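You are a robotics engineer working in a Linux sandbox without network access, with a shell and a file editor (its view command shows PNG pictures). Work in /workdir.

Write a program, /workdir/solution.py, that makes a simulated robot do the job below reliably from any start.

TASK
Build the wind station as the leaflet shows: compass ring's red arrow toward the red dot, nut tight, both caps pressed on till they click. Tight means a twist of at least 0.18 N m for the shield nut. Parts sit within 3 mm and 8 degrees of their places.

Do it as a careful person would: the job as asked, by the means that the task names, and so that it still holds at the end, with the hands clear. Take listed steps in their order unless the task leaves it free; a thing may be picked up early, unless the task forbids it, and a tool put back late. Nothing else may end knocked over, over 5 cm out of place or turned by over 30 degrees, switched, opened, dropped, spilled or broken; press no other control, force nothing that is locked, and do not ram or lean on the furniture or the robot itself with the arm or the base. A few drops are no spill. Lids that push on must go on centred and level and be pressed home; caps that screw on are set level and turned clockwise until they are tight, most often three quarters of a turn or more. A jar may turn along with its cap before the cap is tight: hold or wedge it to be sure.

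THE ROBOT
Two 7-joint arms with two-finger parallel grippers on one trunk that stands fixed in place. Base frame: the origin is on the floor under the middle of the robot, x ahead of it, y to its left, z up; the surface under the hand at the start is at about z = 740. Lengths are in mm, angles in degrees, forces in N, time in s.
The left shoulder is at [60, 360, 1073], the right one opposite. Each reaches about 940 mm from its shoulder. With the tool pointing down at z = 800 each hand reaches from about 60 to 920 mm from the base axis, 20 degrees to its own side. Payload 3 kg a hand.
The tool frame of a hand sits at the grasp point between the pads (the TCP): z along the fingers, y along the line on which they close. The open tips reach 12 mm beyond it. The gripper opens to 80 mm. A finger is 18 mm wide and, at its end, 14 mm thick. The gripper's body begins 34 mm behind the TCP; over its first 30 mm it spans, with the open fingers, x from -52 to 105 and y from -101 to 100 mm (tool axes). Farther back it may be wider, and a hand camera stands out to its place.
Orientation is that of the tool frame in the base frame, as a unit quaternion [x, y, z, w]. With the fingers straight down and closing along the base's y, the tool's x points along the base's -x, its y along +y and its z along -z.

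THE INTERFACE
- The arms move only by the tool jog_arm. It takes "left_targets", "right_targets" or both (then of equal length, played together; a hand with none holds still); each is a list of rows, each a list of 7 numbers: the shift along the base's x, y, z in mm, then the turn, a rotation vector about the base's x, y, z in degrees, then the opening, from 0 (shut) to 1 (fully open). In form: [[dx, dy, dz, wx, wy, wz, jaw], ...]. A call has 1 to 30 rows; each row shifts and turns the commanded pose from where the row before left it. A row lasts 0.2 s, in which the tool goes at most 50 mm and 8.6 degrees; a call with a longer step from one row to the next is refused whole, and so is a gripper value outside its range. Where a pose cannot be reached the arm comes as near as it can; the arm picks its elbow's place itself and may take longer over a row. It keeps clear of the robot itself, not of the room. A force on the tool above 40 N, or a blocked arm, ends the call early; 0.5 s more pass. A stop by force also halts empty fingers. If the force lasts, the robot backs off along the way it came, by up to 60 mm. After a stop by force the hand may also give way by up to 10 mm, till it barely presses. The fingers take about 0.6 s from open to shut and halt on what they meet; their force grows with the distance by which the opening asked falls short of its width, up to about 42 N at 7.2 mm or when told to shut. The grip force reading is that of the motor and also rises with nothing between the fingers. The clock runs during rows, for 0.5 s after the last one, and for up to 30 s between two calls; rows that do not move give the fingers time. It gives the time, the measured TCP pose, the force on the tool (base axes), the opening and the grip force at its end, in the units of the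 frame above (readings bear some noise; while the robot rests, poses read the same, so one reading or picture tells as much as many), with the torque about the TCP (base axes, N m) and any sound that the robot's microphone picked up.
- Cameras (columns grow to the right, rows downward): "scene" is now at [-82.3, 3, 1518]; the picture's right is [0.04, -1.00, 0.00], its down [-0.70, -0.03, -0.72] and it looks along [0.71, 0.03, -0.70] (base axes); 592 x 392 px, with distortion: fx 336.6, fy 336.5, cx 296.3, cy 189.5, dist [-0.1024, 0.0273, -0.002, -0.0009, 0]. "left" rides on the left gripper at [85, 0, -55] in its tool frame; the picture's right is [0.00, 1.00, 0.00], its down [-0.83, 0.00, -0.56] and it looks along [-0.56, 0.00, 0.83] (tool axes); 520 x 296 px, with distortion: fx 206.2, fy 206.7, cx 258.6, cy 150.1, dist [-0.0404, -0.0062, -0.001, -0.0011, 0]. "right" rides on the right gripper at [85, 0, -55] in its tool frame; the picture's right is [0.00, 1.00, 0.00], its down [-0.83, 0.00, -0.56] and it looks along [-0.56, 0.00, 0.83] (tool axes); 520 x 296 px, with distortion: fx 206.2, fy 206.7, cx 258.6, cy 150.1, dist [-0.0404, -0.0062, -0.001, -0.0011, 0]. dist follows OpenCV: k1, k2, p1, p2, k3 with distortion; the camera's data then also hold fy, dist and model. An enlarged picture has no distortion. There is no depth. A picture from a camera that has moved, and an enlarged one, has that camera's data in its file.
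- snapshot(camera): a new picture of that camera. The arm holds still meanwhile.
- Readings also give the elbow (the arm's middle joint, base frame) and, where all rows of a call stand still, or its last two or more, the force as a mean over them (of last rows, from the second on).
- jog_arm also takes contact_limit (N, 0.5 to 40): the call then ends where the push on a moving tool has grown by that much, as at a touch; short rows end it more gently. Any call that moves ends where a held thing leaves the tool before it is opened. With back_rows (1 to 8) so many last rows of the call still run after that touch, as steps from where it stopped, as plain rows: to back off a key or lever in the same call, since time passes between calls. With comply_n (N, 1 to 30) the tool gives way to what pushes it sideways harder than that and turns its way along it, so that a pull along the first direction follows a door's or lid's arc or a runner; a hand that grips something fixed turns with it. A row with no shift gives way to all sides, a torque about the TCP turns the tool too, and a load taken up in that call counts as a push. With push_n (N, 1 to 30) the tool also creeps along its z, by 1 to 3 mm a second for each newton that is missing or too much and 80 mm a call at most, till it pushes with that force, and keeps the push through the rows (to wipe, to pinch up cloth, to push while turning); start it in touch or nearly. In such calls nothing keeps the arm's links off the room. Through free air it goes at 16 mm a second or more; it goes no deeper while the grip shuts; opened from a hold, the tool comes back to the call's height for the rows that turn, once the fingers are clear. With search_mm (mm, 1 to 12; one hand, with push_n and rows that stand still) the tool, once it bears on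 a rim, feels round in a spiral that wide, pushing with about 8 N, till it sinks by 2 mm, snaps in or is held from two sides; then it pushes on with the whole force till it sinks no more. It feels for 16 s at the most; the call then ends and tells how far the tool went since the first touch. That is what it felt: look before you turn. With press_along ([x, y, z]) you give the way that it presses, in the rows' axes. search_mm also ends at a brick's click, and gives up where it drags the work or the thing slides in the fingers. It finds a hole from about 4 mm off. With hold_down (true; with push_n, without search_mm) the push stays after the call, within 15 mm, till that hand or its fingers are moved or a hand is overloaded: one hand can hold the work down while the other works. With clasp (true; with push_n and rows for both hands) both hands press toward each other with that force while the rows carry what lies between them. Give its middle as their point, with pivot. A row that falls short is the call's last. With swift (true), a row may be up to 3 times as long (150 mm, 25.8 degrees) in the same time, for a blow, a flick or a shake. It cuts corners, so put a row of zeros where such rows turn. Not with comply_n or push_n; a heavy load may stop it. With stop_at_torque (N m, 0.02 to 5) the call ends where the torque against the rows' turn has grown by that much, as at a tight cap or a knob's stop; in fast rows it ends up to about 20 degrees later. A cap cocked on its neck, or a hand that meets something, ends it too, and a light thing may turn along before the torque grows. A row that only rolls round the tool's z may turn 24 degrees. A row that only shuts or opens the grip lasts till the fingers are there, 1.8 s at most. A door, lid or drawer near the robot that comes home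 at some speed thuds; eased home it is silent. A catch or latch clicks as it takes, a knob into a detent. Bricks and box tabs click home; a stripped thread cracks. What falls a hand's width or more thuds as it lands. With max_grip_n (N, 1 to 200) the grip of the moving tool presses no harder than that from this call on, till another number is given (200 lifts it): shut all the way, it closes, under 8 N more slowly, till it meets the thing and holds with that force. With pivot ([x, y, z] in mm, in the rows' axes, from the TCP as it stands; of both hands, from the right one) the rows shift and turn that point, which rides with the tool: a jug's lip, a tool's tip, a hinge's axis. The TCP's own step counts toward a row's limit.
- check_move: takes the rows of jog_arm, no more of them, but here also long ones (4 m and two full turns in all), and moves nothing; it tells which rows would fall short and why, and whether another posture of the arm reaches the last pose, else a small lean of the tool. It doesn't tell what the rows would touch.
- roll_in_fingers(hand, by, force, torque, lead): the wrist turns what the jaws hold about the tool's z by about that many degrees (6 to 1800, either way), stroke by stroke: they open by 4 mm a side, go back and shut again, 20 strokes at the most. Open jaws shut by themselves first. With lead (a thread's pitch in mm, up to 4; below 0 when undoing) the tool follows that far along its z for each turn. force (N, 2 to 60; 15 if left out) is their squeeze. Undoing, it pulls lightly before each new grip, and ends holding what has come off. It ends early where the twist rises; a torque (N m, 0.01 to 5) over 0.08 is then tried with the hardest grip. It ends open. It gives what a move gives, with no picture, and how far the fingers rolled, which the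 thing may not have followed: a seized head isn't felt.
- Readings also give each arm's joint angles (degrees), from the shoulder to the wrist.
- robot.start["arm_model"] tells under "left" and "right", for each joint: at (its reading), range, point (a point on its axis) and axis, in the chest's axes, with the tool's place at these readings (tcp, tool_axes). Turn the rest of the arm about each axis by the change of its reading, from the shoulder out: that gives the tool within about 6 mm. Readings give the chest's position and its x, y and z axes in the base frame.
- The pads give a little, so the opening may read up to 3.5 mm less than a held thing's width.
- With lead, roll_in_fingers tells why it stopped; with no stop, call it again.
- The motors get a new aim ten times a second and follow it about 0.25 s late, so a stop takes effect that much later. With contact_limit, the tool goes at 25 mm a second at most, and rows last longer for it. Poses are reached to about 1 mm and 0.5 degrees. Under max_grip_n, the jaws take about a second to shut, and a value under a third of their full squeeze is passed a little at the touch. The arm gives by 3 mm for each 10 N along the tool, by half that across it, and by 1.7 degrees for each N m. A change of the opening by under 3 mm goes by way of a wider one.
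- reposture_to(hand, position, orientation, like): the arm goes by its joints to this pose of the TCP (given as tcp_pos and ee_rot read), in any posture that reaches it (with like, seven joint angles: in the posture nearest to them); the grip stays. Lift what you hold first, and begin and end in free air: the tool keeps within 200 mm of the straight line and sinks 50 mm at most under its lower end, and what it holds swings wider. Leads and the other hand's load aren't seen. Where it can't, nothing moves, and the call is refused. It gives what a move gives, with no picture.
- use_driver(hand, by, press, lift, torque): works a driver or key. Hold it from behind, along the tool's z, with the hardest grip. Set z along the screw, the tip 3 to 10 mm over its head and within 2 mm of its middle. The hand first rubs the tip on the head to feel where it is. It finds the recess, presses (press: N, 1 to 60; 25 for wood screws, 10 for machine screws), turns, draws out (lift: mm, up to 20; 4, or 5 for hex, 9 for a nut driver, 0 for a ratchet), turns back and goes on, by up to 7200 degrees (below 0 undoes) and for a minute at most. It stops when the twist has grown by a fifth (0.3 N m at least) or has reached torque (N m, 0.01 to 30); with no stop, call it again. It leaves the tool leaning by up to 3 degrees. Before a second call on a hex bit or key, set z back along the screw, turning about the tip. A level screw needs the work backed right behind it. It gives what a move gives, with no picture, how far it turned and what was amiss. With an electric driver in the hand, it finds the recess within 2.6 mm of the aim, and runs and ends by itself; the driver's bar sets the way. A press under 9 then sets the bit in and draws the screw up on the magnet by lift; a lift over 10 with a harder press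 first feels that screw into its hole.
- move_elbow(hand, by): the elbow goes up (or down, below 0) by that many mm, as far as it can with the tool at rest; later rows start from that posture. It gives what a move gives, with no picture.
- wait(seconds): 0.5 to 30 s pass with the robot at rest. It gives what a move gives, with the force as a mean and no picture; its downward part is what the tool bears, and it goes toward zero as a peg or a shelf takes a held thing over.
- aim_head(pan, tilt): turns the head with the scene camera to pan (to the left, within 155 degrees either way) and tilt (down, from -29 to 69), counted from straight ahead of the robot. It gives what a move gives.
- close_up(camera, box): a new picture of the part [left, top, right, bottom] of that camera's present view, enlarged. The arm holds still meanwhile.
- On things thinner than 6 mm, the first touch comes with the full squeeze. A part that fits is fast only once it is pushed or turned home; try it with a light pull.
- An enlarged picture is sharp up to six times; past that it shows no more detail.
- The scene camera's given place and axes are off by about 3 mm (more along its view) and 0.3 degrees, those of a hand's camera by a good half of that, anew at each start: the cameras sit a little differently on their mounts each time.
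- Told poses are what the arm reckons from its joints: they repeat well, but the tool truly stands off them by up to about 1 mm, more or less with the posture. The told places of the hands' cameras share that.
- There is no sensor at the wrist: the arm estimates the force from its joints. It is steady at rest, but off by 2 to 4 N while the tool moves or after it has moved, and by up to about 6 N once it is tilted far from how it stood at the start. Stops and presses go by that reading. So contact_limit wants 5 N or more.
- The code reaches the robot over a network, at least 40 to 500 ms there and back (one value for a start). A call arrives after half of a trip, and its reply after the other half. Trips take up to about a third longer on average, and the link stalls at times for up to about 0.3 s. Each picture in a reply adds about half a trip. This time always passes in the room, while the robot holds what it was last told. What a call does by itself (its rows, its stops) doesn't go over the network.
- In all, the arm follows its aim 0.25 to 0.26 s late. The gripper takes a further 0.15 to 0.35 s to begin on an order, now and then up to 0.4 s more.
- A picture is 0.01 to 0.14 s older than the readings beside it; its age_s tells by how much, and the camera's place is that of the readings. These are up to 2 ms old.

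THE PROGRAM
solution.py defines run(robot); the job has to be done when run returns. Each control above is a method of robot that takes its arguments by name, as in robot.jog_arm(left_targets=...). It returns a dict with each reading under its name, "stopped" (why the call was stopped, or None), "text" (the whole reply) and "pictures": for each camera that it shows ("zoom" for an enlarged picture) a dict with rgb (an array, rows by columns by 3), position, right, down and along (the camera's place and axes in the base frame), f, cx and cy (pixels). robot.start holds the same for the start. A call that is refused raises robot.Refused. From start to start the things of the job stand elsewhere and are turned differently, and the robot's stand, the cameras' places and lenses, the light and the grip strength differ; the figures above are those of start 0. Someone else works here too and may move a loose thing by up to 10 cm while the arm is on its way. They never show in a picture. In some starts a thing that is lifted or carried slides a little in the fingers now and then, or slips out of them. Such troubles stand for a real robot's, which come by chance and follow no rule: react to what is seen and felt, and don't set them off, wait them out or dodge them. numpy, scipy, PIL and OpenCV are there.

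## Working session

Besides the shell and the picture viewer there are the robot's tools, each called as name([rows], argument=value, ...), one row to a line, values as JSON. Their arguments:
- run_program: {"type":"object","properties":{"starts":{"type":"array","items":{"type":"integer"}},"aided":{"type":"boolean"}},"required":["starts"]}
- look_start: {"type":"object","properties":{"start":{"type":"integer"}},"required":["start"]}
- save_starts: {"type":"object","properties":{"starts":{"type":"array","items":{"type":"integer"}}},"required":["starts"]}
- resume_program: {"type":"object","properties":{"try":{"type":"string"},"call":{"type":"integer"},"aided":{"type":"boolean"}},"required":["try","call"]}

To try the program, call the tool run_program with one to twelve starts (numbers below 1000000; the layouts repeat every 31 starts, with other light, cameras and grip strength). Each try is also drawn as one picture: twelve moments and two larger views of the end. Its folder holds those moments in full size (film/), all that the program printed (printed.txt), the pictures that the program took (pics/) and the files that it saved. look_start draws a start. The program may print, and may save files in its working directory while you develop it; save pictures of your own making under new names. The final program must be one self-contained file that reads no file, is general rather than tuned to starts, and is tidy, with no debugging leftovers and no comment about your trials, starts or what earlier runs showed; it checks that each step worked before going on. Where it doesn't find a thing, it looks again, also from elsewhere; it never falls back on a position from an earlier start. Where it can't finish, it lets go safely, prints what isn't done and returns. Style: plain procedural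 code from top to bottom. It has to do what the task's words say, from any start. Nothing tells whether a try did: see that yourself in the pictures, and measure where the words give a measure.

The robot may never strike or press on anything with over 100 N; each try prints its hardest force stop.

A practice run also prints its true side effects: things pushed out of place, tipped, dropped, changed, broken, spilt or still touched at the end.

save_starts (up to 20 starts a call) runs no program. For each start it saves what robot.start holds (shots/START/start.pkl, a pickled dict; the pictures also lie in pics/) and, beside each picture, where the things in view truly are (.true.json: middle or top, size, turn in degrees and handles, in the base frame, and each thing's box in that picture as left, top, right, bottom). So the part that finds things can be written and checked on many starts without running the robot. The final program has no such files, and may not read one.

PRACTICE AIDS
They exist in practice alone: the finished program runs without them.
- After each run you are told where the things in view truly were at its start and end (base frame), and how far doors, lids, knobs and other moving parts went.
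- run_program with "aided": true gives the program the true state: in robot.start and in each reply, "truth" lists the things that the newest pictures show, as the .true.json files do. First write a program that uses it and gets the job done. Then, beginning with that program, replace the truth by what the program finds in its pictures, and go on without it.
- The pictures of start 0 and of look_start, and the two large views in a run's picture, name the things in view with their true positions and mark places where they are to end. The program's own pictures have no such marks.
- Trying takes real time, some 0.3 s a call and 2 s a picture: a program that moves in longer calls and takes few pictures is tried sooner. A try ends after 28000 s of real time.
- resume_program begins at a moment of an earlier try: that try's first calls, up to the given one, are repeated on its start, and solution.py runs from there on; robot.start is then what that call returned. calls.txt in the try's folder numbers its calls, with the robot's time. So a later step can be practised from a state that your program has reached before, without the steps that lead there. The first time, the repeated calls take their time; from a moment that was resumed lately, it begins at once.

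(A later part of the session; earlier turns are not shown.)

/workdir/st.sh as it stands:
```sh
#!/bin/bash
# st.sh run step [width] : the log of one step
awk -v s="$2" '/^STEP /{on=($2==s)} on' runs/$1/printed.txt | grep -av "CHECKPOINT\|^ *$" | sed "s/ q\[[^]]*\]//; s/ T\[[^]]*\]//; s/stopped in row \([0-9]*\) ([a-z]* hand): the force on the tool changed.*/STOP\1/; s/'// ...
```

run_program(starts=[155,156,157,158,159,160,161,162,163,164,165,166], aided=false)

```text
start 155: the program ran to its end; ended at 996 s after 481 calls; force stops 0; side effects: none; picture: runs/033_start155/film.png
truly, at the start (base frame, mm): spindle bearing middle [636.0, 63.0, 753.0], turned -98.0 degrees; spindle bearing middle [629.0, 14.0, 753.0], turned -98.0 degrees; rotor hub middle [624.0, 155.0, 752.0], turned -76.0 degrees; wind scoop middle [709.0, 313.0, 775.0], turned 102.0 degrees; wind scoop middle [782.0, 328.0, 775.0], turned 102.0 degrees; wind scoop middle [855.0, 344.0, 775.0], turned 102.0 degrees; compass ring middle [627.0, -185.0, 745.0], turned -45.0 degrees; vane hub middle [658.0, -304.0, 752.0], turned -79.0 degrees; vane tail middle [962.0, -305.0, 785.0], turned -106.0 degrees; vane pointer middle [907.0, -277.0, 768.0], turned -106.0 degrees; shield plate middle [717.0, 106.0, 751.0], turned -82.0 degrees; shield plate middle [731.0, -36.0, 751.0], turned -78.0 degrees; shield plate middle [730.0, -131.0, 751.0], turned -103.0 degrees; shield roof middle [824.0, -305.0, 751.0], turned -104.0 degrees; spindle cap middle [621.0, -35.0, 758.0], turned -98.0 degrees; spindle cap middle [614.0, -85.0, 758.0], turned -98.0 degrees
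truly, at the end (base frame, mm): spindle bearing middle [829.0, 101.0, 809.0], turned -95.0 degrees; spindle bearing middle [829.0, -169.0, 809.0], turned -137.0 degrees; rotor hub middle [825.0, 103.0, 825.0], turned 149.0 degrees; wind scoop middle [881.0, 123.0, 836.0], turned 29.0 degrees; wind scoop middle [784.0, 135.0, 836.0], turned 149.0 degrees; wind scoop middle [822.0, 44.0, 836.0], turned -91.0 degrees; compass ring middle [829.0, -168.0, 783.0], turned 90.0 degrees; vane hub middle [829.0, -169.0, 825.0], turned -91.0 degrees; vane tail middle [828.0, -227.0, 846.0], turned -91.0 degrees; vane pointer middle [830.0, -122.0, 829.0], turned 89.0 degrees; shield plate middle [829.0, -34.0, 812.0], turned -94.0 degrees; shield plate middle [829.0, -33.0, 794.0], turned -78.0 degrees; shield plate middle [829.0, -34.0, 776.0], turned -103.0 degrees; shield roof middle [829.0, -34.0, 830.0], turned -90.0 degrees; spindle cap middle [829.0, 101.0, 846.0], turned -83.0 degrees; spindle cap middle [829.0, -169.0, 846.0], turned -39.0 degrees
on is built.
  995.5 r wai [480.0, -499.4, 980.0] F[-1.1, -3.3, 0.3] T[0.39, -0.07, 0.09] w46.1 g0 q[-18, -10, 0, 145, 0, 46, -129] {'seconds': 0.5} 
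CHECKPOINT end clock 995.5




























































































































































































































































































































































































































































































































































































































































































































































































































































































































































































































































































































































































































































































































































































































































































































































































































































































































































































































































































































































































































































































































































































































































































































































































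 TROUBLES None step 26

start 156: the program ran to its end; ended at 1067 s after 474 calls; force stops 0; side effects: none; picture: runs/033_start156/film.png
truly, at the start (base frame, mm): spindle bearing middle [596.0, 71.0, 753.0], turned -85.0 degrees; spindle bearing middle [600.0, 21.0, 753.0], turned -85.0 degrees; rotor hub middle [613.0, 167.0, 752.0], turned -85.0 degrees; wind scoop middle [665.0, 311.0, 775.0], turned 83.0 degrees; wind scoop middle [740.0, 302.0, 775.0], turned 83.0 degrees; wind scoop middle [814.0, 292.0, 775.0], turned 83.0 degrees; compass ring middle [629.0, -180.0, 745.0], turned -53.0 degrees; vane hub middle [772.0, -390.0, 752.0], turned -59.0 degrees; vane tail middle [928.0, -333.0, 785.0], turned -59.0 degrees; vane pointer middle [870.0, -354.0, 768.0], turned -59.0 degrees; shield plate middle [731.0, 72.0, 751.0], turned -84.0 degrees; shield plate middle [731.0, -25.0, 751.0], turned -81.0 degrees; shield plate middle [736.0, -115.0, 751.0], turned -90.0 degrees; shield roof middle [690.0, -293.0, 751.0], turned -91.0 degrees; spindle cap middle [604.0, -28.0, 758.0], turned -85.0 degrees; spindle cap middle [609.0, -78.0, 758.0], turned -85.0 degrees
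truly, at the end (base frame, mm): spindle bearing middle [828.0, 101.0, 809.0], turned -67.0 degrees; spindle bearing middle [827.0, -169.0, 809.0], turned -122.0 degrees; rotor hub middle [824.0, 103.0, 825.0], turned 149.0 degrees; wind scoop middle [881.0, 123.0, 836.0], turned 29.0 degrees; wind scoop middle [783.0, 135.0, 836.0], turned 149.0 degrees; wind scoop middle [821.0, 44.0, 836.0], turned -91.0 degrees; compass ring middle [827.0, -169.0, 783.0], turned 90.0 degrees; vane hub middle [828.0, -169.0, 825.0], turned -93.0 degrees; vane tail middle [826.0, -228.0, 846.0], turned -93.0 degrees; vane pointer middle [830.0, -123.0, 829.0], turned 87.0 degrees; shield plate middle [828.0, -34.0, 812.0], turned -98.0 degrees; shield plate middle [828.0, -34.0, 794.0], turned -81.0 degrees; shield plate middle [828.0, -34.0, 776.0], turned -91.0 degrees; shield roof middle [828.0, -34.0, 830.0], turned -76.0 degrees; spindle cap middle [828.0, 101.0, 846.0], turned -70.0 degrees; spindle cap middle [828.0, -169.0, 846.0], turned -40.0 degrees
 980.7] F[1.8, -1.6, 0.5] T[0.18, 0.12, 0.02] w46.3 g0 q[-18, -11, -1, 145, 0, 45, -128] {'seconds': 0.5} 
CHECKPOINT end clock 1067.1
















































































































































































































































































































































































































































































































































































































































































































































































































































































































































































































































































































































































































































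











































































































































































































































































































































































































































































































































































































































































































































































































































































































































































































































































































































 TROUBLES [(10, 'the compass ring is not where it was')] step 26

start 157: the program ran to its end; ended at 1478 s after 627 calls; force stops 0; side effects: none; picture: runs/033_start157/film.png
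truly, at the start (base frame, mm): spindle bearing middle [622.0, 71.0, 753.0], turned -84.0 degrees; spindle bearing middle [628.0, 21.0, 753.0], turned -84.0 degrees; rotor hub middle [673.0, 156.0, 752.0], turned -75.0 degrees; wind scoop middle [637.0, 278.0, 775.0], turned 105.0 degrees; wind scoop middle [709.0, 298.0, 775.0], turned 105.0 degrees; wind scoop middle [781.0, 318.0, 775.0], turned 105.0 degrees; compass ring middle [638.0, -157.0, 745.0], turned -82.0 degrees; vane hub middle [619.0, -336.0, 752.0], turned -120.0 degrees; vane tail middle [962.0, -385.0, 785.0], turned -93.0 degrees; vane pointer middle [903.0, -370.0, 768.0], turned -93.0 degrees; shield plate middle [725.0, 48.0, 751.0], turned -92.0 degrees; shield plate middle [730.0, -40.0, 751.0], turned -95.0 degrees; shield plate middle [733.0, -175.0, 751.0], turned -85.0 degrees; shield roof middle [807.0, -294.0, 751.0], turned -89.0 degrees; spindle cap middle [633.0, -29.0, 758.0], turned -84.0 degrees; spindle cap middle [638.0, -79.0, 758.0], turned -84.0 degrees
truly, at the end (base frame, mm): spindle bearing middle [827.0, 98.0, 809.0], turned -80.0 degrees; spindle bearing middle [826.0, -171.0, 809.0], turned -121.0 degrees; rotor hub middle [831.0, 101.0, 825.0], turned 28.0 degrees; wind scoop middle [880.0, 119.0, 836.0], turned 28.0 degrees; wind scoop middle [782.0, 134.0, 836.0], turned 148.0 degrees; wind scoop middle [818.0, 42.0, 836.0], turned -92.0 degrees; compass ring middle [826.0, -171.0, 783.0], turned 90.0 degrees; vane hub middle [826.0, -172.0, 825.0], turned -91.0 degrees; vane tail middle [825.0, -230.0, 846.0], turned -91.0 degrees; vane pointer middle [827.0, -125.0, 829.0], turned 89.0 degrees; shield plate middle [826.0, -36.0, 812.0], turned -107.0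 degrees; shield plate middle [826.0, -36.0, 794.0], turned -96.0 degrees; shield plate middle [826.0, -36.0, 776.0], turned -86.0 degrees; shield roof middle [826.0, -36.0, 830.0], turned -74.0 degrees; spindle cap middle [827.0, 99.0, 846.0], turned -69.0 degrees; spindle cap middle [826.0, -171.0, 846.0], turned -54.0 degrees
 q[-40, -11, 22, 145, 6, 46, -133] {'seconds': 0.5} 
CHECKPOINT end clock 1477.5




































































































































































































































































































































































































































































































































































































































































































































































































































































































































































































































































































































































































































































































































































































































































































































































































































































































































































































































































































































































































































































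























































































































































































































































































































 TROUBLES [(10, 'a move of the right hand was stopped in row 11 (right hand): the held thing left the tool;')] step 26

start 158: the program ran to its end; ended at 1252 s after 569 calls; force stops 0; side effects: none; picture: runs/033_start158/film.png
truly, at the start (base frame, mm): spindle bearing middle [638.0, 56.0, 753.0], turned -92.0 degrees; spindle bearing middle [637.0, 6.0, 753.0], turned -92.0 degrees; rotor hub middle [640.0, 133.0, 752.0], turned -101.0 degrees; wind scoop middle [760.0, 320.0, 775.0], turned 93.0 degrees; wind scoop middle [835.0, 324.0, 775.0], turned 93.0 degrees; wind scoop middle [910.0, 328.0, 775.0], turned 93.0 degrees; compass ring middle [616.0, -183.0, 745.0], turned -54.0 degrees; vane hub middle [645.0, -332.0, 752.0], turned -74.0 degrees; vane tail middle [900.0, -297.0, 785.0], turned -101.0 degrees; vane pointer middle [843.0, -274.0, 768.0], turned -101.0 degrees; shield plate middle [725.0, 48.0, 751.0], turned -89.0 degrees; shield plate middle [722.0, -41.0, 751.0], turned -89.0 degrees; shield plate middle [735.0, -193.0, 751.0], turned -86.0 degrees; shield roof middle [730.0, -299.0, 751.0], turned -89.0 degrees; spindle cap middle [635.0, -44.0, 758.0], turned -92.0 degrees; spindle cap middle [633.0, -94.0, 758.0], turned -92.0 degrees
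truly, at the end (base frame, mm): spindle bearing middle [831.0, 102.0, 809.0], turned -78.0 degrees; spindle bearing middle [829.0, -168.0, 809.0], turned -48.0 degrees; rotor hub middle [835.0, 104.0, 825.0], turned 27.0 degrees; wind scoop middle [884.0, 122.0, 836.0], turned 27.0 degrees; wind scoop middle [787.0, 138.0, 836.0], turned 147.0 degrees; wind scoop middle [822.0, 46.0, 836.0], turned -93.0 degrees; compass ring middle [830.0, -168.0, 783.0], turned 90.0 degrees; vane hub middle [830.0, -168.0, 825.0], turned -91.0 degrees; vane tail middle [829.0, -227.0, 846.0], turned -91.0 degrees; vane pointer middle [831.0, -122.0, 829.0], turned 89.0 degrees; shield plate middle [830.0, -33.0, 812.0], turned -104.0 degrees; shield plate middle [830.0, -33.0, 794.0], turned -90.0 degrees; shield plate middle [830.0, -33.0, 776.0], turned -87.0 degrees; shield roof middle [831.0, -33.0, 830.0], turned -75.0 degrees; spindle cap middle [831.0, 102.0, 846.0], turned -77.0 degrees; spindle cap middle [829.0, -168.0, 846.0], turned -78.0 degrees
: 0.5} 
CHECKPOINT end clock 1251.7




















































































































































































































































































































































































































































































































































































































































































































































































































































































































































































































































































































































































































































































































































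







































































































































































































































































































































































































































































































































































































































































































































































































































































































































































































































 TROUBLES [(10, 'the fingers missed the compass ring'), (11, 'a move of the right hand was stopped in row 10 (right hand): the held thing left the tool;')] step 26

start 159: the program ran to its end; ended at 1717 s after 796 calls; force stops 0; side effects: none; picture: runs/033_start159/film.png
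truly, at the start (base frame, mm): spindle bearing middle [628.0, 37.0, 753.0], turned -94.0 degrees; spindle bearing middle [625.0, -13.0, 753.0], turned -94.0 degrees; rotor hub middle [728.0, 159.0, 752.0], turned -104.0 degrees; wind scoop middle [721.0, 298.0, 775.0], turned 80.0 degrees; wind scoop middle [795.0, 285.0, 775.0], turned 80.0 degrees; wind scoop middle [869.0, 271.0, 775.0], turned 80.0 degrees; compass ring middle [643.0, -198.0, 745.0], turned -52.0 degrees; vane hub middle [578.0, -220.0, 752.0], turned -88.0 degrees; vane tail middle [924.0, -387.0, 785.0], turned -79.0 degrees; vane pointer middle [862.0, -386.0, 768.0], turned -79.0 degrees; shield plate middle [710.0, 50.0, 751.0], turned -92.0 degrees; shield plate middle [734.0, -47.0, 751.0], turned -91.0 degrees; shield plate middle [725.0, -125.0, 751.0], turned -90.0 degrees; shield roof middle [732.0, -300.0, 751.0], turned -68.0 degrees; spindle cap middle [622.0, -63.0, 758.0], turned -94.0 degrees; spindle cap middle [619.0, -113.0, 758.0], turned -94.0 degrees
truly, at the end (base frame, mm): spindle bearing middle [828.0, 98.0, 809.0], turned -85.0 degrees; spindle bearing middle [830.0, -172.0, 809.0], turned -40.0 degrees; rotor hub middle [824.0, 100.0, 825.0], turned 149.0 degrees; wind scoop middle [881.0, 120.0, 836.0], turned 29.0 degrees; wind scoop middle [821.0, 41.0, 836.0], turned -91.0 degrees; wind scoop middle [783.0, 132.0, 836.0], turned 149.0 degrees; compass ring middle [830.0, -172.0, 783.0], turned 90.0 degrees; vane hub middle [830.0, -172.0, 825.0], turned -92.0 degrees; vane tail middle [829.0, -230.0, 846.0], turned -91.0 degrees; vane pointer middle [832.0, -126.0, 829.0], turned 88.0 degrees; shield plate middle [830.0, -37.0, 812.0], turned -84.0 degrees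; shield plate middle [829.0, -37.0, 794.0], turned -92.0 degrees; shield plate middle [829.0, -37.0, 776.0], turned -90.0 degrees; shield roof middle [830.0, -37.0, 830.0], turned -57.0 degrees; spindle cap middle [829.0, 98.0, 846.0], turned 113.0 degrees; spindle cap middle [830.0, -172.0, 846.0], turned -79.0 degrees





























































































































































































































































































































































































































































































































































































































































































































































































































































































































































































































































































































































































































































































































































































































































































































































































































































































































































































































































































































































































































































































































































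



































































 TROUBLES [(5, 'the shield plate is not where it was'), (6, 'a move of the right hand was stopped in row 7 (right hand): the held thing left the tool; '), (16, 'a move of the left hand was stopped in row 1 (left hand): the held thing left the tool; th'), (16, 'the cap does not go down to its seat'), (16, 'the cap does not go down to its seat')] step 26

start 160: the program ran to its end; ended at 979 s after 444 calls; force stops 0; side effects: none; picture: runs/033_start160/film.png
truly, at the start (base frame, mm): spindle bearing middle [602.0, 63.0, 753.0], turned -87.0 degrees; spindle bearing middle [605.0, 13.0, 753.0], turned -87.0 degrees; rotor hub middle [634.0, 148.0, 752.0], turned -108.0 degrees; wind scoop middle [755.0, 371.0, 775.0], turned 61.0 degrees; wind scoop middle [820.0, 334.0, 775.0], turned 61.0 degrees; wind scoop middle [886.0, 298.0, 775.0], turned 61.0 degrees; compass ring middle [634.0, -175.0, 745.0], turned -58.0 degrees; vane hub middle [647.0, -318.0, 752.0], turned -73.0 degrees; vane tail middle [923.0, -357.0, 785.0], turned -53.0 degrees; vane pointer middle [868.0, -383.0, 768.0], turned -53.0 degrees; shield plate middle [725.0, 113.0, 751.0], turned -85.0 degrees; shield plate middle [716.0, -13.0, 751.0], turned -109.0 degrees; shield plate middle [727.0, -158.0, 751.0], turned -89.0 degrees; shield roof middle [759.0, -272.0, 751.0], turned -65.0 degrees; spindle cap middle [607.0, -37.0, 758.0], turned -87.0 degrees; spindle cap middle [609.0, -87.0, 758.0], turned -87.0 degrees
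truly, at the end (base frame, mm): spindle bearing middle [831.0, 103.0, 809.0], turned -70.0 degrees; spindle bearing middle [830.0, -167.0, 809.0], turned -127.0 degrees; rotor hub middle [835.0, 105.0, 825.0], turned 28.0 degrees; wind scoop middle [884.0, 123.0, 836.0], turned 28.0 degrees; wind scoop middle [786.0, 138.0, 836.0], turned 148.0 degrees; wind scoop middle [822.0, 46.0, 836.0], turned -92.0 degrees; compass ring middle [830.0, -167.0, 783.0], turned 90.0 degrees; vane hub middle [830.0, -167.0, 825.0], turned -91.0 degrees; vane tail middle [829.0, -226.0, 846.0], turned -91.0 degrees; vane pointer middle [832.0, -121.0, 829.0], turned 89.0 degrees; shield plate middle [831.0, -32.0, 812.0], turned -99.0 degrees; shield plate middle [831.0, -32.0, 794.0], turned -124.0 degrees; shield plate middle [831.0, -32.0, 776.0], turned -90.0 degrees; shield roof middle [831.0, -32.0, 830.0], turned -50.0 degrees; spindle cap middle [831.0, 103.0, 846.0], turned -72.0 degrees; spindle cap middle [830.0, -167.0, 846.0], turned -72.0 degrees
 is built.
  979.1 r wai [479.7, -500.5, 980.5] F[1.7, -0.9, -0.3] T[-0.05, 0.28, -0.04] w46.5 g0 q[-39, -11, 20, 145, 5, 46, -132] {'seconds': 0.5} 
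CHECKPOINT end clock 979.1




























































































































































































































































































































































































































































































































































































































































































































































































































































































































































































































































































































































































































































































































































































































































































































































































































































































































































































































































































































































































































































































































































































































































































































































































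 TROUBLES None step 26

start 161: the program ran to its end; ended at 1153 s after 496 calls; force stops 0; side effects: none; picture: runs/033_start161/film.png
truly, at the start (base frame, mm): spindle bearing middle [628.0, 76.0, 753.0], turned -87.0 degrees; spindle bearing middle [630.0, 26.0, 753.0], turned -87.0 degrees; rotor hub middle [709.0, 172.0, 752.0], turned -91.0 degrees; wind scoop middle [683.0, 363.0, 775.0], turned 56.0 degrees; wind scoop middle [745.0, 320.0, 775.0], turned 56.0 degrees; wind scoop middle [806.0, 278.0, 775.0], turned 56.0 degrees; compass ring middle [647.0, -209.0, 745.0], turned -85.0 degrees; vane hub middle [601.0, -323.0, 752.0], turned -60.0 degrees; vane tail middle [916.0, -288.0, 785.0], turned -80.0 degrees; vane pointer middle [855.0, -286.0, 768.0], turned -80.0 degrees; shield plate middle [713.0, 69.0, 751.0], turned -82.0 degrees; shield plate middle [710.0, -46.0, 751.0], turned -87.0 degrees; shield plate middle [724.0, -148.0, 751.0], turned -86.0 degrees; shield roof middle [757.0, -258.0, 751.0], turned -88.0 degrees; spindle cap middle [633.0, -24.0, 758.0], turned -87.0 degrees; spindle cap middle [635.0, -73.0, 758.0], turned -87.0 degrees
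truly, at the end (base frame, mm): spindle bearing middle [830.0, 102.0, 809.0], turned -84.0 degrees; spindle bearing middle [829.0, -168.0, 809.0], turned -124.0 degrees; rotor hub middle [834.0, 104.0, 825.0], turned 30.0 degrees; wind scoop middle [882.0, 124.0, 836.0], turned 30.0 degrees; wind scoop middle [784.0, 136.0, 836.0], turned 150.0 degrees; wind scoop middle [823.0, 45.0, 836.0], turned -90.0 degrees; compass ring middle [829.0, -168.0, 783.0], turned 90.0 degrees; vane hub middle [829.0, -168.0, 825.0], turned -91.0 degrees; vane tail middle [829.0, -227.0, 846.0], turned -91.0 degrees; vane pointer middle [830.0, -122.0, 829.0], turned 89.0 degrees; shield plate middle [830.0, -33.0, 812.0], turned -97.0 degrees; shield plate middle [830.0, -33.0, 794.0], turned -89.0 degrees; shield plate middle [830.0, -33.0, 776.0], turned -87.0 degrees; shield roof middle [830.0, -33.0, 830.0], turned -74.0 degrees; spindle cap middle [830.0, 102.0, 846.0], turned -73.0 degrees; spindle cap middle [829.0, -168.0, 846.0], turned -73.0 degrees
80.3] F[-0.7, -0.9, -0.3] T[0.16, -0.08, 0.06] w45.9 g0 q[-40, -11, 22, 145, 5, 46, -133] {'seconds': 0.5} 
CHECKPOINT end clock 1153.2
















































































































































































































































































































































































































































































































































































































































































































































































































































































































































































































































































































































































































































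











































































































































































































































































































































































































































































































































































































































































































































































































































































































































































































































































































































 TROUBLES [(5, 'the shield plate is not where it was')] step 26

start 162: the program ran to its end; ended at 1038 s after 509 calls; force stops 0; side effects: none; picture: runs/033_start162/film.png
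truly, at the start (base frame, mm): spindle bearing middle [645.0, 46.0, 753.0], turned -96.0 degrees; spindle bearing middle [640.0, -4.0, 753.0], turned -96.0 degrees; rotor hub middle [666.0, 172.0, 752.0], turned -94.0 degrees; wind scoop middle [793.0, 305.0, 775.0], turned 118.0 degrees; wind scoop middle [859.0, 340.0, 775.0], turned 118.0 degrees; wind scoop middle [926.0, 375.0, 775.0], turned 118.0 degrees; compass ring middle [628.0, -197.0, 745.0], turned -66.0 degrees; vane hub middle [623.0, -286.0, 752.0], turned -59.0 degrees; vane tail middle [895.0, -319.0, 785.0], turned -92.0 degrees; vane pointer middle [836.0, -304.0, 768.0], turned -92.0 degrees; shield plate middle [727.0, 91.0, 751.0], turned -96.0 degrees; shield plate middle [728.0, -20.0, 751.0], turned -93.0 degrees; shield plate middle [721.0, -162.0, 751.0], turned -94.0 degrees; shield roof middle [746.0, -285.0, 751.0], turned -90.0 degrees; spindle cap middle [635.0, -53.0, 758.0], turned -96.0 degrees; spindle cap middle [630.0, -103.0, 758.0], turned -96.0 degrees
truly, at the end (base frame, mm): spindle bearing middle [830.0, 103.0, 809.0], turned -76.0 degrees; spindle bearing middle [830.0, -167.0, 809.0], turned -43.0 degrees; rotor hub middle [834.0, 105.0, 825.0], turned 28.0 degrees; wind scoop middle [883.0, 123.0, 836.0], turned 28.0 degrees; wind scoop middle [785.0, 138.0, 836.0], turned 148.0 degrees; wind scoop middle [822.0, 46.0, 836.0], turned -92.0 degrees; compass ring middle [829.0, -167.0, 783.0], turned 89.0 degrees; vane hub middle [830.0, -168.0, 825.0], turned -91.0 degrees; vane tail middle [829.0, -226.0, 846.0], turned -91.0 degrees; vane pointer middle [831.0, -121.0, 829.0], turned 89.0 degrees; shield plate middle [830.0, -32.0, 812.0], turned -112.0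 degrees; shield plate middle [830.0, -33.0, 794.0], turned -18.0 degrees; shield plate middle [830.0, -33.0, 776.0], turned -94.0 degrees; shield roof middle [830.0, -32.0, 830.0], turned -76.0 degrees; spindle cap middle [830.0, 103.0, 846.0], turned -81.0 degrees; spindle cap middle [830.0, -167.0, 846.0], turned -81.0 degrees
80.3] F[-0.9, 0.6, 0.2] T[-0.07, -0.11, -0.07] w46.0 g0 q[-18, -10, -1, 145, 0, 45, -129] {'seconds': 0.5} 
CHECKPOINT end clock 1037.8












































































































































































































































































































































































































































































































































































































































































































































































































































































































































































































































































































































































































































































































































































































































































































































































































































































































































































































































































































































































































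















































































































































































































































































































































































 TROUBLES [(5, 'the shield plate is not where it was')] step 26

start 163: the program ran to its end; ended at 1125 s after 567 calls; force stops 0; side effects: none; picture: runs/033_start163/film.png
truly, at the start (base frame, mm): spindle bearing middle [621.0, 38.0, 753.0], turned -86.0 degrees; spindle bearing middle [624.0, -12.0, 753.0], turned -86.0 degrees; rotor hub middle [631.0, 122.0, 752.0], turned -99.0 degrees; wind scoop middle [771.0, 311.0, 775.0], turned 102.0 degrees; wind scoop middle [845.0, 327.0, 775.0], turned 102.0 degrees; wind scoop middle [918.0, 343.0, 775.0], turned 102.0 degrees; compass ring middle [622.0, -198.0, 745.0], turned -39.0 degrees; vane hub middle [623.0, -300.0, 752.0], turned -99.0 degrees; vane tail middle [867.0, -387.0, 785.0], turned -67.0 degrees; vane pointer middle [808.0, -400.0, 768.0], turned -67.0 degrees; shield plate middle [732.0, 101.0, 751.0], turned -79.0 degrees; shield plate middle [717.0, -28.0, 751.0], turned -110.0 degrees; shield plate middle [708.0, -128.0, 751.0], turned -92.0 degrees; shield roof middle [724.0, -253.0, 751.0], turned -101.0 degrees; spindle cap middle [627.0, -62.0, 758.0], turned -86.0 degrees; spindle cap middle [630.0, -112.0, 758.0], turned -86.0 degrees
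truly, at the end (base frame, mm): spindle bearing middle [830.0, 102.0, 809.0], turned -72.0 degrees; spindle bearing middle [829.0, -168.0, 809.0], turned -32.0 degrees; rotor hub middle [834.0, 104.0, 825.0], turned 30.0 degrees; wind scoop middle [882.0, 125.0, 836.0], turned 30.0 degrees; wind scoop middle [784.0, 135.0, 836.0], turned 150.0 degrees; wind scoop middle [824.0, 45.0, 836.0], turned -90.0 degrees; compass ring middle [829.0, -168.0, 783.0], turned 90.0 degrees; vane hub middle [830.0, -168.0, 825.0], turned -92.0 degrees; vane tail middle [828.0, -226.0, 846.0], turned -92.0 degrees; vane pointer middle [832.0, -121.0, 829.0], turned 88.0 degrees; shield plate middle [830.0, -33.0, 812.0], turned -80.0 degrees; shield plate middle [830.0, -33.0, 794.0], turned -110.0 degrees; shield plate middle [830.0, -32.0, 776.0], turned -92.0 degrees; shield roof middle [830.0, -33.0, 830.0], turned -86.0 degrees; spindle cap middle [830.0, 102.0, 846.0], turned -71.0 degrees; spindle cap middle [829.0, -168.0, 846.0], turned -71.0 degrees
: 0.5} 
CHECKPOINT end clock 1125.0




















































































































































































































































































































































































































































































































































































































































































































































































































































































































































































































































































































































































































































































































































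







































































































































































































































































































































































































































































































































































































































































































































































































































































































































































































































 TROUBLES [(6, 'the shield plate is not where it was'), (21, 'a move of the right hand was stopped in row 1 (right hand): the held thing left the tool; ')] step 26

start 164: the program ran to its end; ended at 1010 s after 456 calls; force stops 0; side effects: none; picture: runs/033_start164/film.png
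truly, at the start (base frame, mm): spindle bearing middle [650.0, 52.0, 753.0], turned -98.0 degrees; spindle bearing middle [643.0, 2.0, 753.0], turned -98.0 degrees; rotor hub middle [638.0, 138.0, 752.0], turned -96.0 degrees; wind scoop middle [642.0, 301.0, 775.0], turned 101.0 degrees; wind scoop middle [715.0, 315.0, 775.0], turned 101.0 degrees; wind scoop middle [789.0, 330.0, 775.0], turned 101.0 degrees; compass ring middle [615.0, -193.0, 745.0], turned -58.0 degrees; vane hub middle [643.0, -285.0, 752.0], turned -126.0 degrees; vane tail middle [906.0, -284.0, 785.0], turned -58.0 degrees; vane pointer middle [848.0, -305.0, 768.0], turned -58.0 degrees; shield plate middle [727.0, 59.0, 751.0], turned -100.0 degrees; shield plate middle [727.0, -28.0, 751.0], turned -97.0 degrees; shield plate middle [723.0, -111.0, 751.0], turned -89.0 degrees; shield roof middle [751.0, -285.0, 751.0], turned -87.0 degrees; spindle cap middle [636.0, -48.0, 758.0], turned -98.0 degrees; spindle cap middle [630.0, -97.0, 758.0], turned -98.0 degrees
truly, at the end (base frame, mm): spindle bearing middle [828.0, 99.0, 809.0], turned -80.0 degrees; spindle bearing middle [826.0, -171.0, 809.0], turned -26.0 degrees; rotor hub middle [832.0, 102.0, 825.0], turned 28.0 degrees; wind scoop middle [880.0, 121.0, 836.0], turned 29.0 degrees; wind scoop middle [783.0, 134.0, 836.0], turned 149.0 degrees; wind scoop middle [820.0, 43.0, 836.0], turned -91.0 degrees; compass ring middle [826.0, -170.0, 783.0], turned 89.0 degrees; vane hub middle [826.0, -171.0, 825.0], turned -92.0 degrees; vane tail middle [825.0, -229.0, 846.0], turned -92.0 degrees; vane pointer middle [828.0, -124.0, 829.0], turned 88.0 degrees; shield plate middle [827.0, -35.0, 812.0], turned -116.0 degrees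; shield plate middle [827.0, -35.0, 794.0], turned -98.0 degrees; shield plate middle [827.0, -35.0, 776.0], turned -89.0 degrees; shield roof middle [827.0, -35.0, 830.0], turned -72.0 degrees; spindle cap middle [828.0, 100.0, 846.0], turned -83.0 degrees; spindle cap middle [826.0, -170.0, 846.0], turned -38.0 degrees
 is built.
 1009.5 r wai [480.0, -499.6, 979.9] F[-3.0, 0.3, 1.1] T[-0.01, -0.63, 0.19] w46.4 g0 q[-17, -10, -1, 145, 0, 45, -128] {'seconds': 0.5} 
CHECKPOINT end clock 1009.5











































































































































































































































































































































































































































































































































































































































































































































































































































































































































































































































































































































































































































































































































































































































































































































































































































































































































































































































































































































































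
















































































































































































































































































































































































































 TROUBLES None step 26

start 165: the program ran to its end; ended at 1056 s after 498 calls; force stops 0; side effects: none; picture: runs/033_start165/film.png
truly, at the start (base frame, mm): spindle bearing middle [646.0, 78.0, 753.0], turned -100.0 degrees; spindle bearing middle [636.0, 29.0, 753.0], turned -100.0 degrees; rotor hub middle [738.0, 189.0, 752.0], turned -98.0 degrees; wind scoop middle [714.0, 324.0, 775.0], turned 100.0 degrees; wind scoop middle [788.0, 337.0, 775.0], turned 100.0 degrees; wind scoop middle [862.0, 350.0, 775.0], turned 100.0 degrees; compass ring middle [614.0, -169.0, 745.0], turned -43.0 degrees; vane hub middle [653.0, -311.0, 752.0], turned -73.0 degrees; vane tail middle [883.0, -327.0, 785.0], turned -89.0 degrees; vane pointer middle [823.0, -316.0, 768.0], turned -90.0 degrees; shield plate middle [726.0, 108.0, 751.0], turned -89.0 degrees; shield plate middle [722.0, -46.0, 751.0], turned -87.0 degrees; shield plate middle [717.0, -174.0, 751.0], turned -88.0 degrees; shield roof middle [736.0, -284.0, 751.0], turned -78.0 degrees; spindle cap middle [627.0, -20.0, 758.0], turned -100.0 degrees; spindle cap middle [618.0, -69.0, 758.0], turned -100.0 degrees
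truly, at the end (base frame, mm): spindle bearing middle [832.0, 104.0, 809.0], turned -92.0 degrees; spindle bearing middle [831.0, -166.0, 809.0], turned -122.0 degrees; rotor hub middle [836.0, 106.0, 825.0], turned 29.0 degrees; wind scoop middle [885.0, 125.0, 836.0], turned 29.0 degrees; wind scoop middle [787.0, 138.0, 836.0], turned 149.0 degrees; wind scoop middle [825.0, 47.0, 836.0], turned -91.0 degrees; compass ring middle [831.0, -166.0, 783.0], turned 90.0 degrees; vane hub middle [831.0, -166.0, 825.0], turned -91.0 degrees; vane tail middle [830.0, -225.0, 846.0], turned -91.0 degrees; vane pointer middle [832.0, -120.0, 829.0], turned 89.0 degrees; shield plate middle [832.0, -31.0, 812.0], turned -104.0 degrees; shield plate middle [832.0, -31.0, 794.0], turned -87.0 degrees; shield plate middle [832.0, -31.0, 776.0], turned -89.0 degrees; shield roof middle [832.0, -31.0, 830.0], turned -62.0 degrees; spindle cap middle [832.0, 104.0, 846.0], turned -86.0 degrees; spindle cap middle [831.0, -166.0, 846.0], turned -116.0 degrees
n is built.
 1055.8 r wai [479.6, -499.9, 979.8] F[-1.1, 1.4, 0.6] T[-0.04, 0.01, 0.15] w46.2 g0 q[-38, -11, 20, 145, 5, 46, -133] {'seconds': 0.5} 
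CHECKPOINT end clock 1055.8




























































































































































































































































































































































































































































































































































































































































































































































































































































































































































































































































































































































































































































































































































































































































































































































































































































































































































































































































































































































































































































































































































































































































































































































































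 TROUBLES None step 26

start 166: the program ran to its end; ended at 995 s after 519 calls; force stops 0; side effects: none; picture: runs/033_start166/film.png
truly, at the start (base frame, mm): spindle bearing middle [618.0, 85.0, 753.0], turned -89.0 degrees; spindle bearing middle [619.0, 35.0, 753.0], turned -89.0 degrees; rotor hub middle [671.0, 155.0, 752.0], turned -91.0 degrees; wind scoop middle [675.0, 268.0, 775.0], turned 101.0 degrees; wind scoop middle [749.0, 283.0, 775.0], turned 101.0 degrees; wind scoop middle [822.0, 297.0, 775.0], turned 101.0 degrees; compass ring middle [616.0, -174.0, 745.0], turned -63.0 degrees; vane hub middle [666.0, -280.0, 752.0], turned -75.0 degrees; vane tail middle [843.0, -402.0, 785.0], turned -69.0 degrees; vane pointer middle [783.0, -412.0, 768.0], turned -69.0 degrees; shield plate middle [716.0, 66.0, 751.0], turned -96.0 degrees; shield plate middle [723.0, -23.0, 751.0], turned -87.0 degrees; shield plate middle [728.0, -132.0, 751.0], turned -107.0 degrees; shield roof middle [765.0, -257.0, 751.0], turned -87.0 degrees; spindle cap middle [620.0, -15.0, 758.0], turned -89.0 degrees; spindle cap middle [622.0, -65.0, 758.0], turned -89.0 degrees
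truly, at the end (base frame, mm): spindle bearing middle [831.0, 101.0, 809.0], turned -83.0 degrees; spindle bearing middle [829.0, -169.0, 809.0], turned -127.0 degrees; rotor hub middle [835.0, 103.0, 825.0], turned 28.0 degrees; wind scoop middle [883.0, 122.0, 836.0], turned 28.0 degrees; wind scoop middle [786.0, 136.0, 836.0], turned 148.0 degrees; wind scoop middle [822.0, 44.0, 836.0], turned -92.0 degrees; compass ring middle [829.0, -169.0, 783.0], turned 90.0 degrees; vane hub middle [829.0, -169.0, 825.0], turned -91.0 degrees; vane tail middle [829.0, -228.0, 846.0], turned -91.0 degrees; vane pointer middle [830.0, -123.0, 829.0], turned 89.0 degrees; shield plate middle [830.0, -34.0, 812.0], turned -112.0 degrees; shield plate middle [830.0, -34.0, 794.0], turned -87.0 degrees; shield plate middle [830.0, -34.0, 776.0], turned -107.0 degrees; shield roof middle [830.0, -34.0, 830.0], turned -73.0 degrees; spindle cap middle [831.0, 101.0, 846.0], turned -74.0 degrees; spindle cap middle [829.0, -169.0, 846.0], turned -74.0 degrees
 980.7] F[0.5, -0.2, -0.6] T[-0.18, -0.05, 0.0] w45.4 g0 q[-39, -11, 20, 145, 6, 46, -132] {'seconds': 0.5} 
CHECKPOINT end clock 995.0














































































































































































































































































































































































































































































































































































































































































































































































































































































































































































































































































































































































































































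













































































































































































































































































































































































































































































































































































































































































































































































































































































































































































































































































































































 TROUBLES [(5, 'the shield plate is not where it was')] step 26
```

```bash
cd /workdir; for s in 155 156 157 158 159 160 161 162 163 164 165 166; do echo -n "$s: "; awk '/^STEP/{st=$2} /heard/{printf "%s:%s ", st, $3} END{print ""}' runs/033_start$s/printed.txt; done; ./st.sh 033_start159 16 200 | grep -v "^STOCK" | grep -v "\] w[0-9.]* g0 *$" | sed -n 1,120p
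```

```text
155: 15:snap 16:snap 
156: 15:snap 16:snap 
157: 15:snap 16:snap 
158: 15:snap 16:snap 
159: 15:snap 16:snap 
160: 15:snap 16:snap 
161: 15:snap 16:snap 
162: 15:snap 16:snap 
163: 15:snap 16:snap 
164: 15:snap 16:snap 
165: 15:snap 16:snap 
166: 15:snap 16:snap 
STEP 16 mount [left,cap,2]
FIT 106 cap 0.90 [621.41 -63.76 749.92 | y0.0 p0.0 r0.0] d=[4.5,-2.4,-0.1,0.0,0.0,0.0] none
PLAN left cap [623.59 -65.02 766.49 | y-30.0 p-18.0 r180.0] w 21 grip [2.17 -1.26 16.57 | y-30.0 p-18.0 r180.0]
784.5 l [623.6,-65.4,766.5] F[-2.7,-0.7,-1.2] w35.4 g0 {cl9} 
785.7 l [623.6,-65.3,766.5] F[-3.1,-0.8,-0.7] w19.8 g43  
787.3 l [623.1,-65.2,792.2] F[-2.1,-0.7,-1.4] w19.8 g43  
789.9 l [787.6,110.9,879.5] F[-1.4,1.0,-1.2] w0.0 g29  
FIT 107 other 0.46 [831.31 -37.81 739.04 | y-90.3 p0.0 r0.0] d=[0.8,-2.1,0.0,0.0,0.0,0.0] none
FIT 108 other 0.37 [829.04 -38.72 739.04 | y-90.3 p0.0 r0.0] d=[-2.3,-0.9,0.0,0.0,0.0,0.0] none
792.0 l [787.5,110.4,879.4] F[-1.9,0.3,-1.1] w0.0 g30  stopped in row 1 (left hand): the held thing left the tool; the commanded p
Trouble with the rotors cap: a move of the left hand was stopped in row 1 (left hand): the held thing left the tool; the commanded pose is now the measured one
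793.1 l wai [787.5,110.4,879.6] F[-2.5,-0.7,-0.6] w0.0 g30 {seconds: 0.5} 
795.1 l [787.2,110.8,930.0] F[-2.3,-0.2,-0.7] w14.1 g0 {max_grip_n: 200} 
FIT 109 beam 0.54 [831.49 -35.46 739.04 | y-90.5 p0.0 r0.0] d=[1.9,-1.3,0.0,0.0,0.0,-0.3] none
FIT 110 beam 0.42 [830.96 -35.29 740.26 | y-90.4 p0.0 r0.0] d=[-0.5,0.2,1.2,0.0,0.0,0.2] none
FIT 111 beam 0.42 [830.96 -35.29 740.26 | y-90.4 p0.0 r0.0] d=[-0.5,0.2,1.2,0.0,0.0,0.2] none
FIT 112 rotor hub 0.79 [829.15 97.80 813.26 | y46.3 p0.0 r0.0] d=[-0.3,-0.0,0.0,0.0,0.0,-0.0] none
FIT 113 vane hub 0.81 [829.76 -170.23 813.26 | y14.8 p0.0 r0.0] d=[-0.2,-0.0,0.0,0.0,0.0,-0.1] none
833.3 r rep [480.2,-500.0,980.0] F[-1.8,0.6,0.2] w79.6 g0 {hand: right,position: [480.0,-500.0,980.0],like: [0,10,0,125,0,50,-120],orientation: [0.8191520442889919,-0.573576436351046,-3.51214273421827
SPOTS cap [[716.0,102.0],[802.0,-174.0],[1028.0,-168.0]]
LOCATE cap [716.0,102.0,754.0] ([720.76 101.24 744.14 | y143.6 p0.7 r-1.2],1)
FIT 117 cap 0.00 [720.76 101.24 744.14 | y143.6 p0.7 r-1.2] d=[4.8,-0.8,-9.9,-1.4,-1.2,143.6] none
FIT 118 cap 0.00 [720.76 101.24 744.14 | y143.6 p0.7 r-1.2] d=[4.8,-0.8,-9.9,-1.4,-1.2,143.6] none
FIT 119 cap 0.00 [720.76 101.24 744.14 | y143.6 p0.7 r-1.2] d=[4.8,-0.8,-9.9,-1.4,-1.2,143.6] none
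FIT 120 cap 0.87 [719.83 100.72 743.97 | y143.6 p0.7 r-1.2] d=[-0.9,-0.5,-0.2,0.0,0.0,0.0] none
PLAN left cap [721.79 102.29 760.54 | y38.6 p-18.0 r180.0] w 21 grip [-0.86 -2.77 16.50 | y-105.1 p-16.6 r-179.6]
867.7 l [721.6,102.8,760.4] F[-1.3,-0.3,-1.3] w34.5 g0 {cl9} 
868.9 l [721.6,102.8,760.4] F[-1.1,-0.4,-0.9] w20.0 g43  
870.5 l [721.6,102.0,786.4] F[-0.3,0.1,-1.5] w20.0 g43  
873.1 l [789.0,112.6,880.6] F[-1.4,-0.5,-0.4] w20.0 g43  
FIT 121 other 0.67 [830.48 -35.35 740.26 | y-90.4 p0.0 r0.0] d=[-0.5,-0.1,0.0,0.0,0.0,0.0] none
FIT 122 other 0.40 [829.45 -37.25 740.26 | y-90.4 p0.0 r0.0] d=[-1.0,-1.9,0.0,0.0,0.0,0.0] none
876.1 l [832.9,97.3,878.2] F[-2.2,0.4,-2.6] w20.0 g43  
FIT 123 cap 0.89 [-7.78 -0.02 15.05 | y-104.4 p4.0 r-164.3] d=[-0.1,-0.4,0.3,-0.0,0.6,-0.0] none
FIT 124 cap 0.90 [-7.95 0.01 15.19 | y-104.3 p4.1 r-164.4] d=[-0.3,-0.4,0.4,0.1,0.7,0.0] none
GOAL [833.53 96.83 857.88 | y-15.3 p-16.2 r-179.9]
878.0 l [833.1,96.8,867.8] F[-0.5,-0.4,-0.6] w20.0 g43 {cl9} 
879.7 l [833.7,96.5,867.7] F[-0.3,-0.8,0.1] w20.0 g43 {cl8} STOP5
896.7 l [832.7,93.9,867.5] F[0.1,1.0,4.4] w20.0 g43 {push_n: 6,press_along: [0,0,-1],search_mm: 3.5} 
>> the left tool went since the first touch: [-1.2,-2.5,-0.1]
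898.3 l [831.8,94.2,867.7] F[-2.3,-0.9,0.0] w20.0 g43 {cl8} STOP5
915.3 l [830.0,91.5,867.4] F[0.8,-1.5,5.3] w20.0 g43 {push_n: 6,press_along: [0,0,-1],search_mm: 3.5} 
>> the left tool went since the first touch: [-2.0,-2.5,-0.1]
PART [-3.5,-5.3,9.5,0.0,-0.0,-1.2]
916.5 l [829.4,92.6,873.7] F[-1.5,-1.0,-1.4] w20.0 g43  
917.7 l [786.8,109.8,881.5] F[-1.8,-0.9,0.2] w20.0 g43  
FIT 125 other 0.69 [830.67 -35.38 740.26 | y-90.4 p0.0 r0.0] d=[1.2,1.9,0.0,0.0,0.0,0.0] none
FIT 126 other 0.47 [828.67 -37.43 740.26 | y-90.4 p0.0 r0.0] d=[-2.0,-2.0,0.0,0.0,0.0,0.0] none
920.4 l [832.4,96.6,878.1] F[-0.8,0.6,-1.6] w20.0 g44  
FIT 127 cap 0.89 [-7.83 0.07 15.12 | y-104.4 p4.0 r-164.4] d=[-0.0,0.1,0.1,-0.0,0.1,-0.0] none
FIT 128 cap 0.87 [-7.97 0.07 15.21 | y-104.4 p3.8 r-164.3] d=[-0.2,0.1,0.2,-0.2,0.0,-0.1] none
GOAL [832.82 96.72 857.96 | y-15.3 p-16.1 r-179.9]
922.4 l [832.3,96.3,868.2] F[-2.4,0.3,-1.4] w20.0 g43 {cl9} 
923.4 l [833.6,97.4,867.5] F[-0.6,0.3,-0.9] w20.0 g43  
924.4 l [832.1,96.4,867.7] F[-0.2,-0.3,-0.6] w20.0 g43  
925.4 l [833.2,97.3,867.7] F[-1.7,0.6,-0.4] w20.0 g43  
927.3 l [833.6,97.3,867.6] F[-1.2,1.1,-0.1] w20.0 g43 {cl8} STOP6
944.5 l [831.4,94.7,867.5] F[0.7,0.5,3.8] w20.0 g44 {push_n: 6,press_along: [0,0,-1],search_mm: 3.5} 
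>> the left tool went since the first touch: [-1.9,-2.3,0.0]
946.1 l [831.0,94.7,867.7] F[-1.5,-0.6,0.8] w20.0 g43 {cl8} STOP5
963.2 l [828.6,93.1,867.5] F[-0.8,0.3,3.0] w20.0 g43 {push_n: 6,press_along: [0,0,-1],search_mm: 3.5} 
>> the left tool went since the first touch: [-1.9,-1.8,0.0]
964.8 l [828.4,93.4,867.7] F[-2.1,-0.2,0.0] w20.0 g43 {cl8} STOP5
966.3 l [828.3,93.4,867.7] F[-1.6,-1.4,1.0] w20.0 g43 {cl8} STOP5
PART [-4.6,-3.2,9.8,0.3,0.3,0.2]
967.5 l [828.1,93.6,877.3] F[-2.0,0.0,-0.7] w20.0 g43  
968.9 l [785.6,109.9,880.4] F[-1.2,0.7,-2.1] w20.0 g42  
FIT 129 other 0.69 [830.48 -35.35 740.26 | y-90.4 p0.0 r0.0] d=[1.8,2.1,0.0,0.0,0.0,0.0] none
FIT 130 other 0.42 [828.26 -37.22 740.26 | y-90.4 p0.0 r0.0] d=[-2.2,-1.9,0.0,0.0,0.0,0.0] none
971.5 l [832.0,97.8,877.3] F[-1.8,-0.3,0.1] w20.0 g43  
FIT 131 cap 0.87 [-7.93 0.06 15.21 | y-104.4 p4.0 r-164.3] d=[-0.1,-0.0,0.1,-0.0,-0.1,-0.0] none
FIT 132 cap 0.86 [-7.85 0.07 15.16 | y-104.5 p3.6 r-164.1] d=[-0.0,0.0,0.0,-0.4,-0.2,-0.1] none
GOAL [832.44 96.90 858.08 | y-15.4 p-16.2 r-179.9]
973.4 l [831.8,97.7,867.4] F[-1.8,0.3,0.6] w20.0 g43 {cl9} 
974.4 l [832.8,96.6,867.7] F[-1.7,0.8,-0.1] w20.0 g43  
975.4 l [831.7,97.1,867.6] F[-0.8,-0.7,1.5] w20.0 g43  
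976.4 l [832.6,96.7,867.3] F[-1.6,-0.4,1.7] w20.0 g42  
978.3 l [833.5,96.9,867.8] F[-0.9,0.0,0.0] w20.0 g43 {cl8} STOP7
995.3 l [831.7,93.8,867.3] F[0.3,0.2,4.8] w20.0 g43 {push_n: 6,press_along: [0,0,-1],search_mm: 3.5} 
>> the left tool went since the first touch: [-1.6,-2.8,-0.1]
997.0 l [831.4,93.9,867.5] F[-0.9,0.5,0.8] w20.0 g43 {cl8} STOP5
1014.0 l [828.9,91.8,867.3] F[-0.4,0.3,3.3] w20.0 g43 {push_n: 6,press_along: [0,0,-1],search_mm: 3.5} 
>> the left tool went since the first touch: [-2.0,-2.4,-0.1]
PART [-3.4,-5.1,9.2,-0.1,-0.6,-0.3]
1015.2 l [828.0,91.5,874.9] F[-1.3,-1.3,-2.2] w20.0 g43  
Trouble with the rotors cap: the cap does not go down to its seat
1016.3 l wai [828.3,91.6,875.0] F[-1.3,-1.2,-1.8] w20.0 g43 {seconds: 0.5} 
1017.5 l [828.5,91.6,890.5] F[-1.4,-0.2,-0.9] w20.0 g43  
1020.4 l [662.2,162.4,786.1] F[-2.1,0.5,-0.8] w20.0 g43  
1022.8 l [662.6,162.3,760.4] F[-1.9,-0.6,-0.6] w20.0 g43 {cl6} STOP9
LAID [660. 160. 748.]
FIT 133 rotor hub 0.80 [828.98 97.69 813.26 | y166.2 p0.0 r0.0] d=[-0.2,-0.2,0.0,0.0,0.0,0.0] none
FIT 134 vane hub 0.74 [829.43 -170.42 813.26 | y14.9 p0.0 r0.0] d=[0.0,-0.3,0.0,0.0,0.0,-0.1] none
SPOTS cap [[654.0,162.0],[802.0,-174.0],[1028.0,-166.0]]
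LOCATE cap [654.0,162.0,754.0] ([660.64 160.63 743.45 | y-41.3 p-1.7 r1.0],2)
FIT 138 cap 0.00 [660.64 160.63 743.45 | y-41.3 p-1.7 r1.0] d=[6.6,-1.4,-10.5,0.3,-1.9,-41.3] none
FIT 139 cap 0.00 [660.64 160.63 743.45 | y-41.3 p-1.7 r1.0] d=[6.6,-1.4,-10.5,0.3,-1.9,-41.3] none
FIT 140 cap 0.00 [660.64 160.63 743.45 | y-41.3 p-1.7 r1.0] d=[6.6,-1.4,-10.5,0.3,-1.9,-41.3] none
FIT 141 cap 0.70 [659.79 160.63 743.30 | y-41.3 p-1.7 r1.0] d=[-0.9,-0.0,-0.1,0.0,0.0,0.0] none
PLAN left cap [662.25 160.14 759.87 | y-11.3 p-18.0 r180.0] w 21 grip [2.66 1.54 16.47 | y30.0 p-16.1 r180.0]
1078.5 l [662.4,160.2,760.1] F[-1.4,-0.6,-0.8] w35.2 g0 {cl9} 
1079.7 l [662.4,160.2,760.0] F[-1.8,-0.5,-1.0] w19.6 g43  
1081.3 l [661.7,160.6,785.8] F[-1.5,0.3,-3.1] w19.6 g43  
1083.3 l [785.5,109.9,880.8] F[-0.7,-0.9,-1.2] w19.6 g43  
FIT 142 other 0.73 [828.15 -37.16 740.26 | y-90.4 p0.0 r0.0] d=[-0.1,0.1,0.0,0.0,0.0,0.0] none
FIT 143 other 0.75 [827.73 -37.18 740.26 | y-90.4 p0.0 r0.0] d=[-0.4,-0.0,0.0,0.0,0.0,0.0] none
1086.0 l [831.3,97.1,877.9] F[-0.6,-0.4,-1.6] w19.6 g43  
FIT 144 cap 0.86 [-7.78 0.09 14.64 | y31.1 p-14.0 r171.4] d=[-0.1,-0.0,-0.4,-0.1,-0.2,-0.1] none
FIT 145 cap 0.87 [-7.43 0.15 14.43 | y31.1 p-13.3 r171.0] d=[0.3,0.0,-0.6,-0.8,0.2,-0.2] none
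GOAL [831.88 96.97 857.50 | y-15.4 p-16.4 r-179.8]
1087.8 l [831.4,97.4,867.4] F[-0.9,-0.6,-1.2] w19.6 g43 {cl9} 
1088.8 l [832.1,96.4,866.9] F[-2.3,-0.4,-0.1] w19.6 g43  
1089.8 l [832.3,97.5,867.1] F[0.1,-1.4,-0.9] w19.6 g43  
1090.8 l [831.3,96.4,867.0] F[-1.8,-0.1,1.1] w19.6 g43  
1092.5 l [831.4,96.6,867.0] F[-2.0,0.7,0.6] w19.6 g43 {cl8} STOP5
1109.7 l [833.0,94.1,866.6] F[-0.6,2.6,4.9] w19.6 g43 {push_n: 6,press_along: [0,0,-1],search_mm: 3.5} 
>> the left tool went since the first touch: [1.3,-2.2,-0.1]
1111.5 l [832.8,93.6,866.7] F[-2.1,0.2,0.4] w19.6 g43 {cl8} STOP6
1128.7 l [832.8,91.1,866.5] F[0.6,2.4,4.6] w19.6 g43 {push_n: 6,press_along: [0,0,-1],search_mm: 3.5} 
>> the left tool went since the first touch: [0.9,-2.7,-0.1]
```

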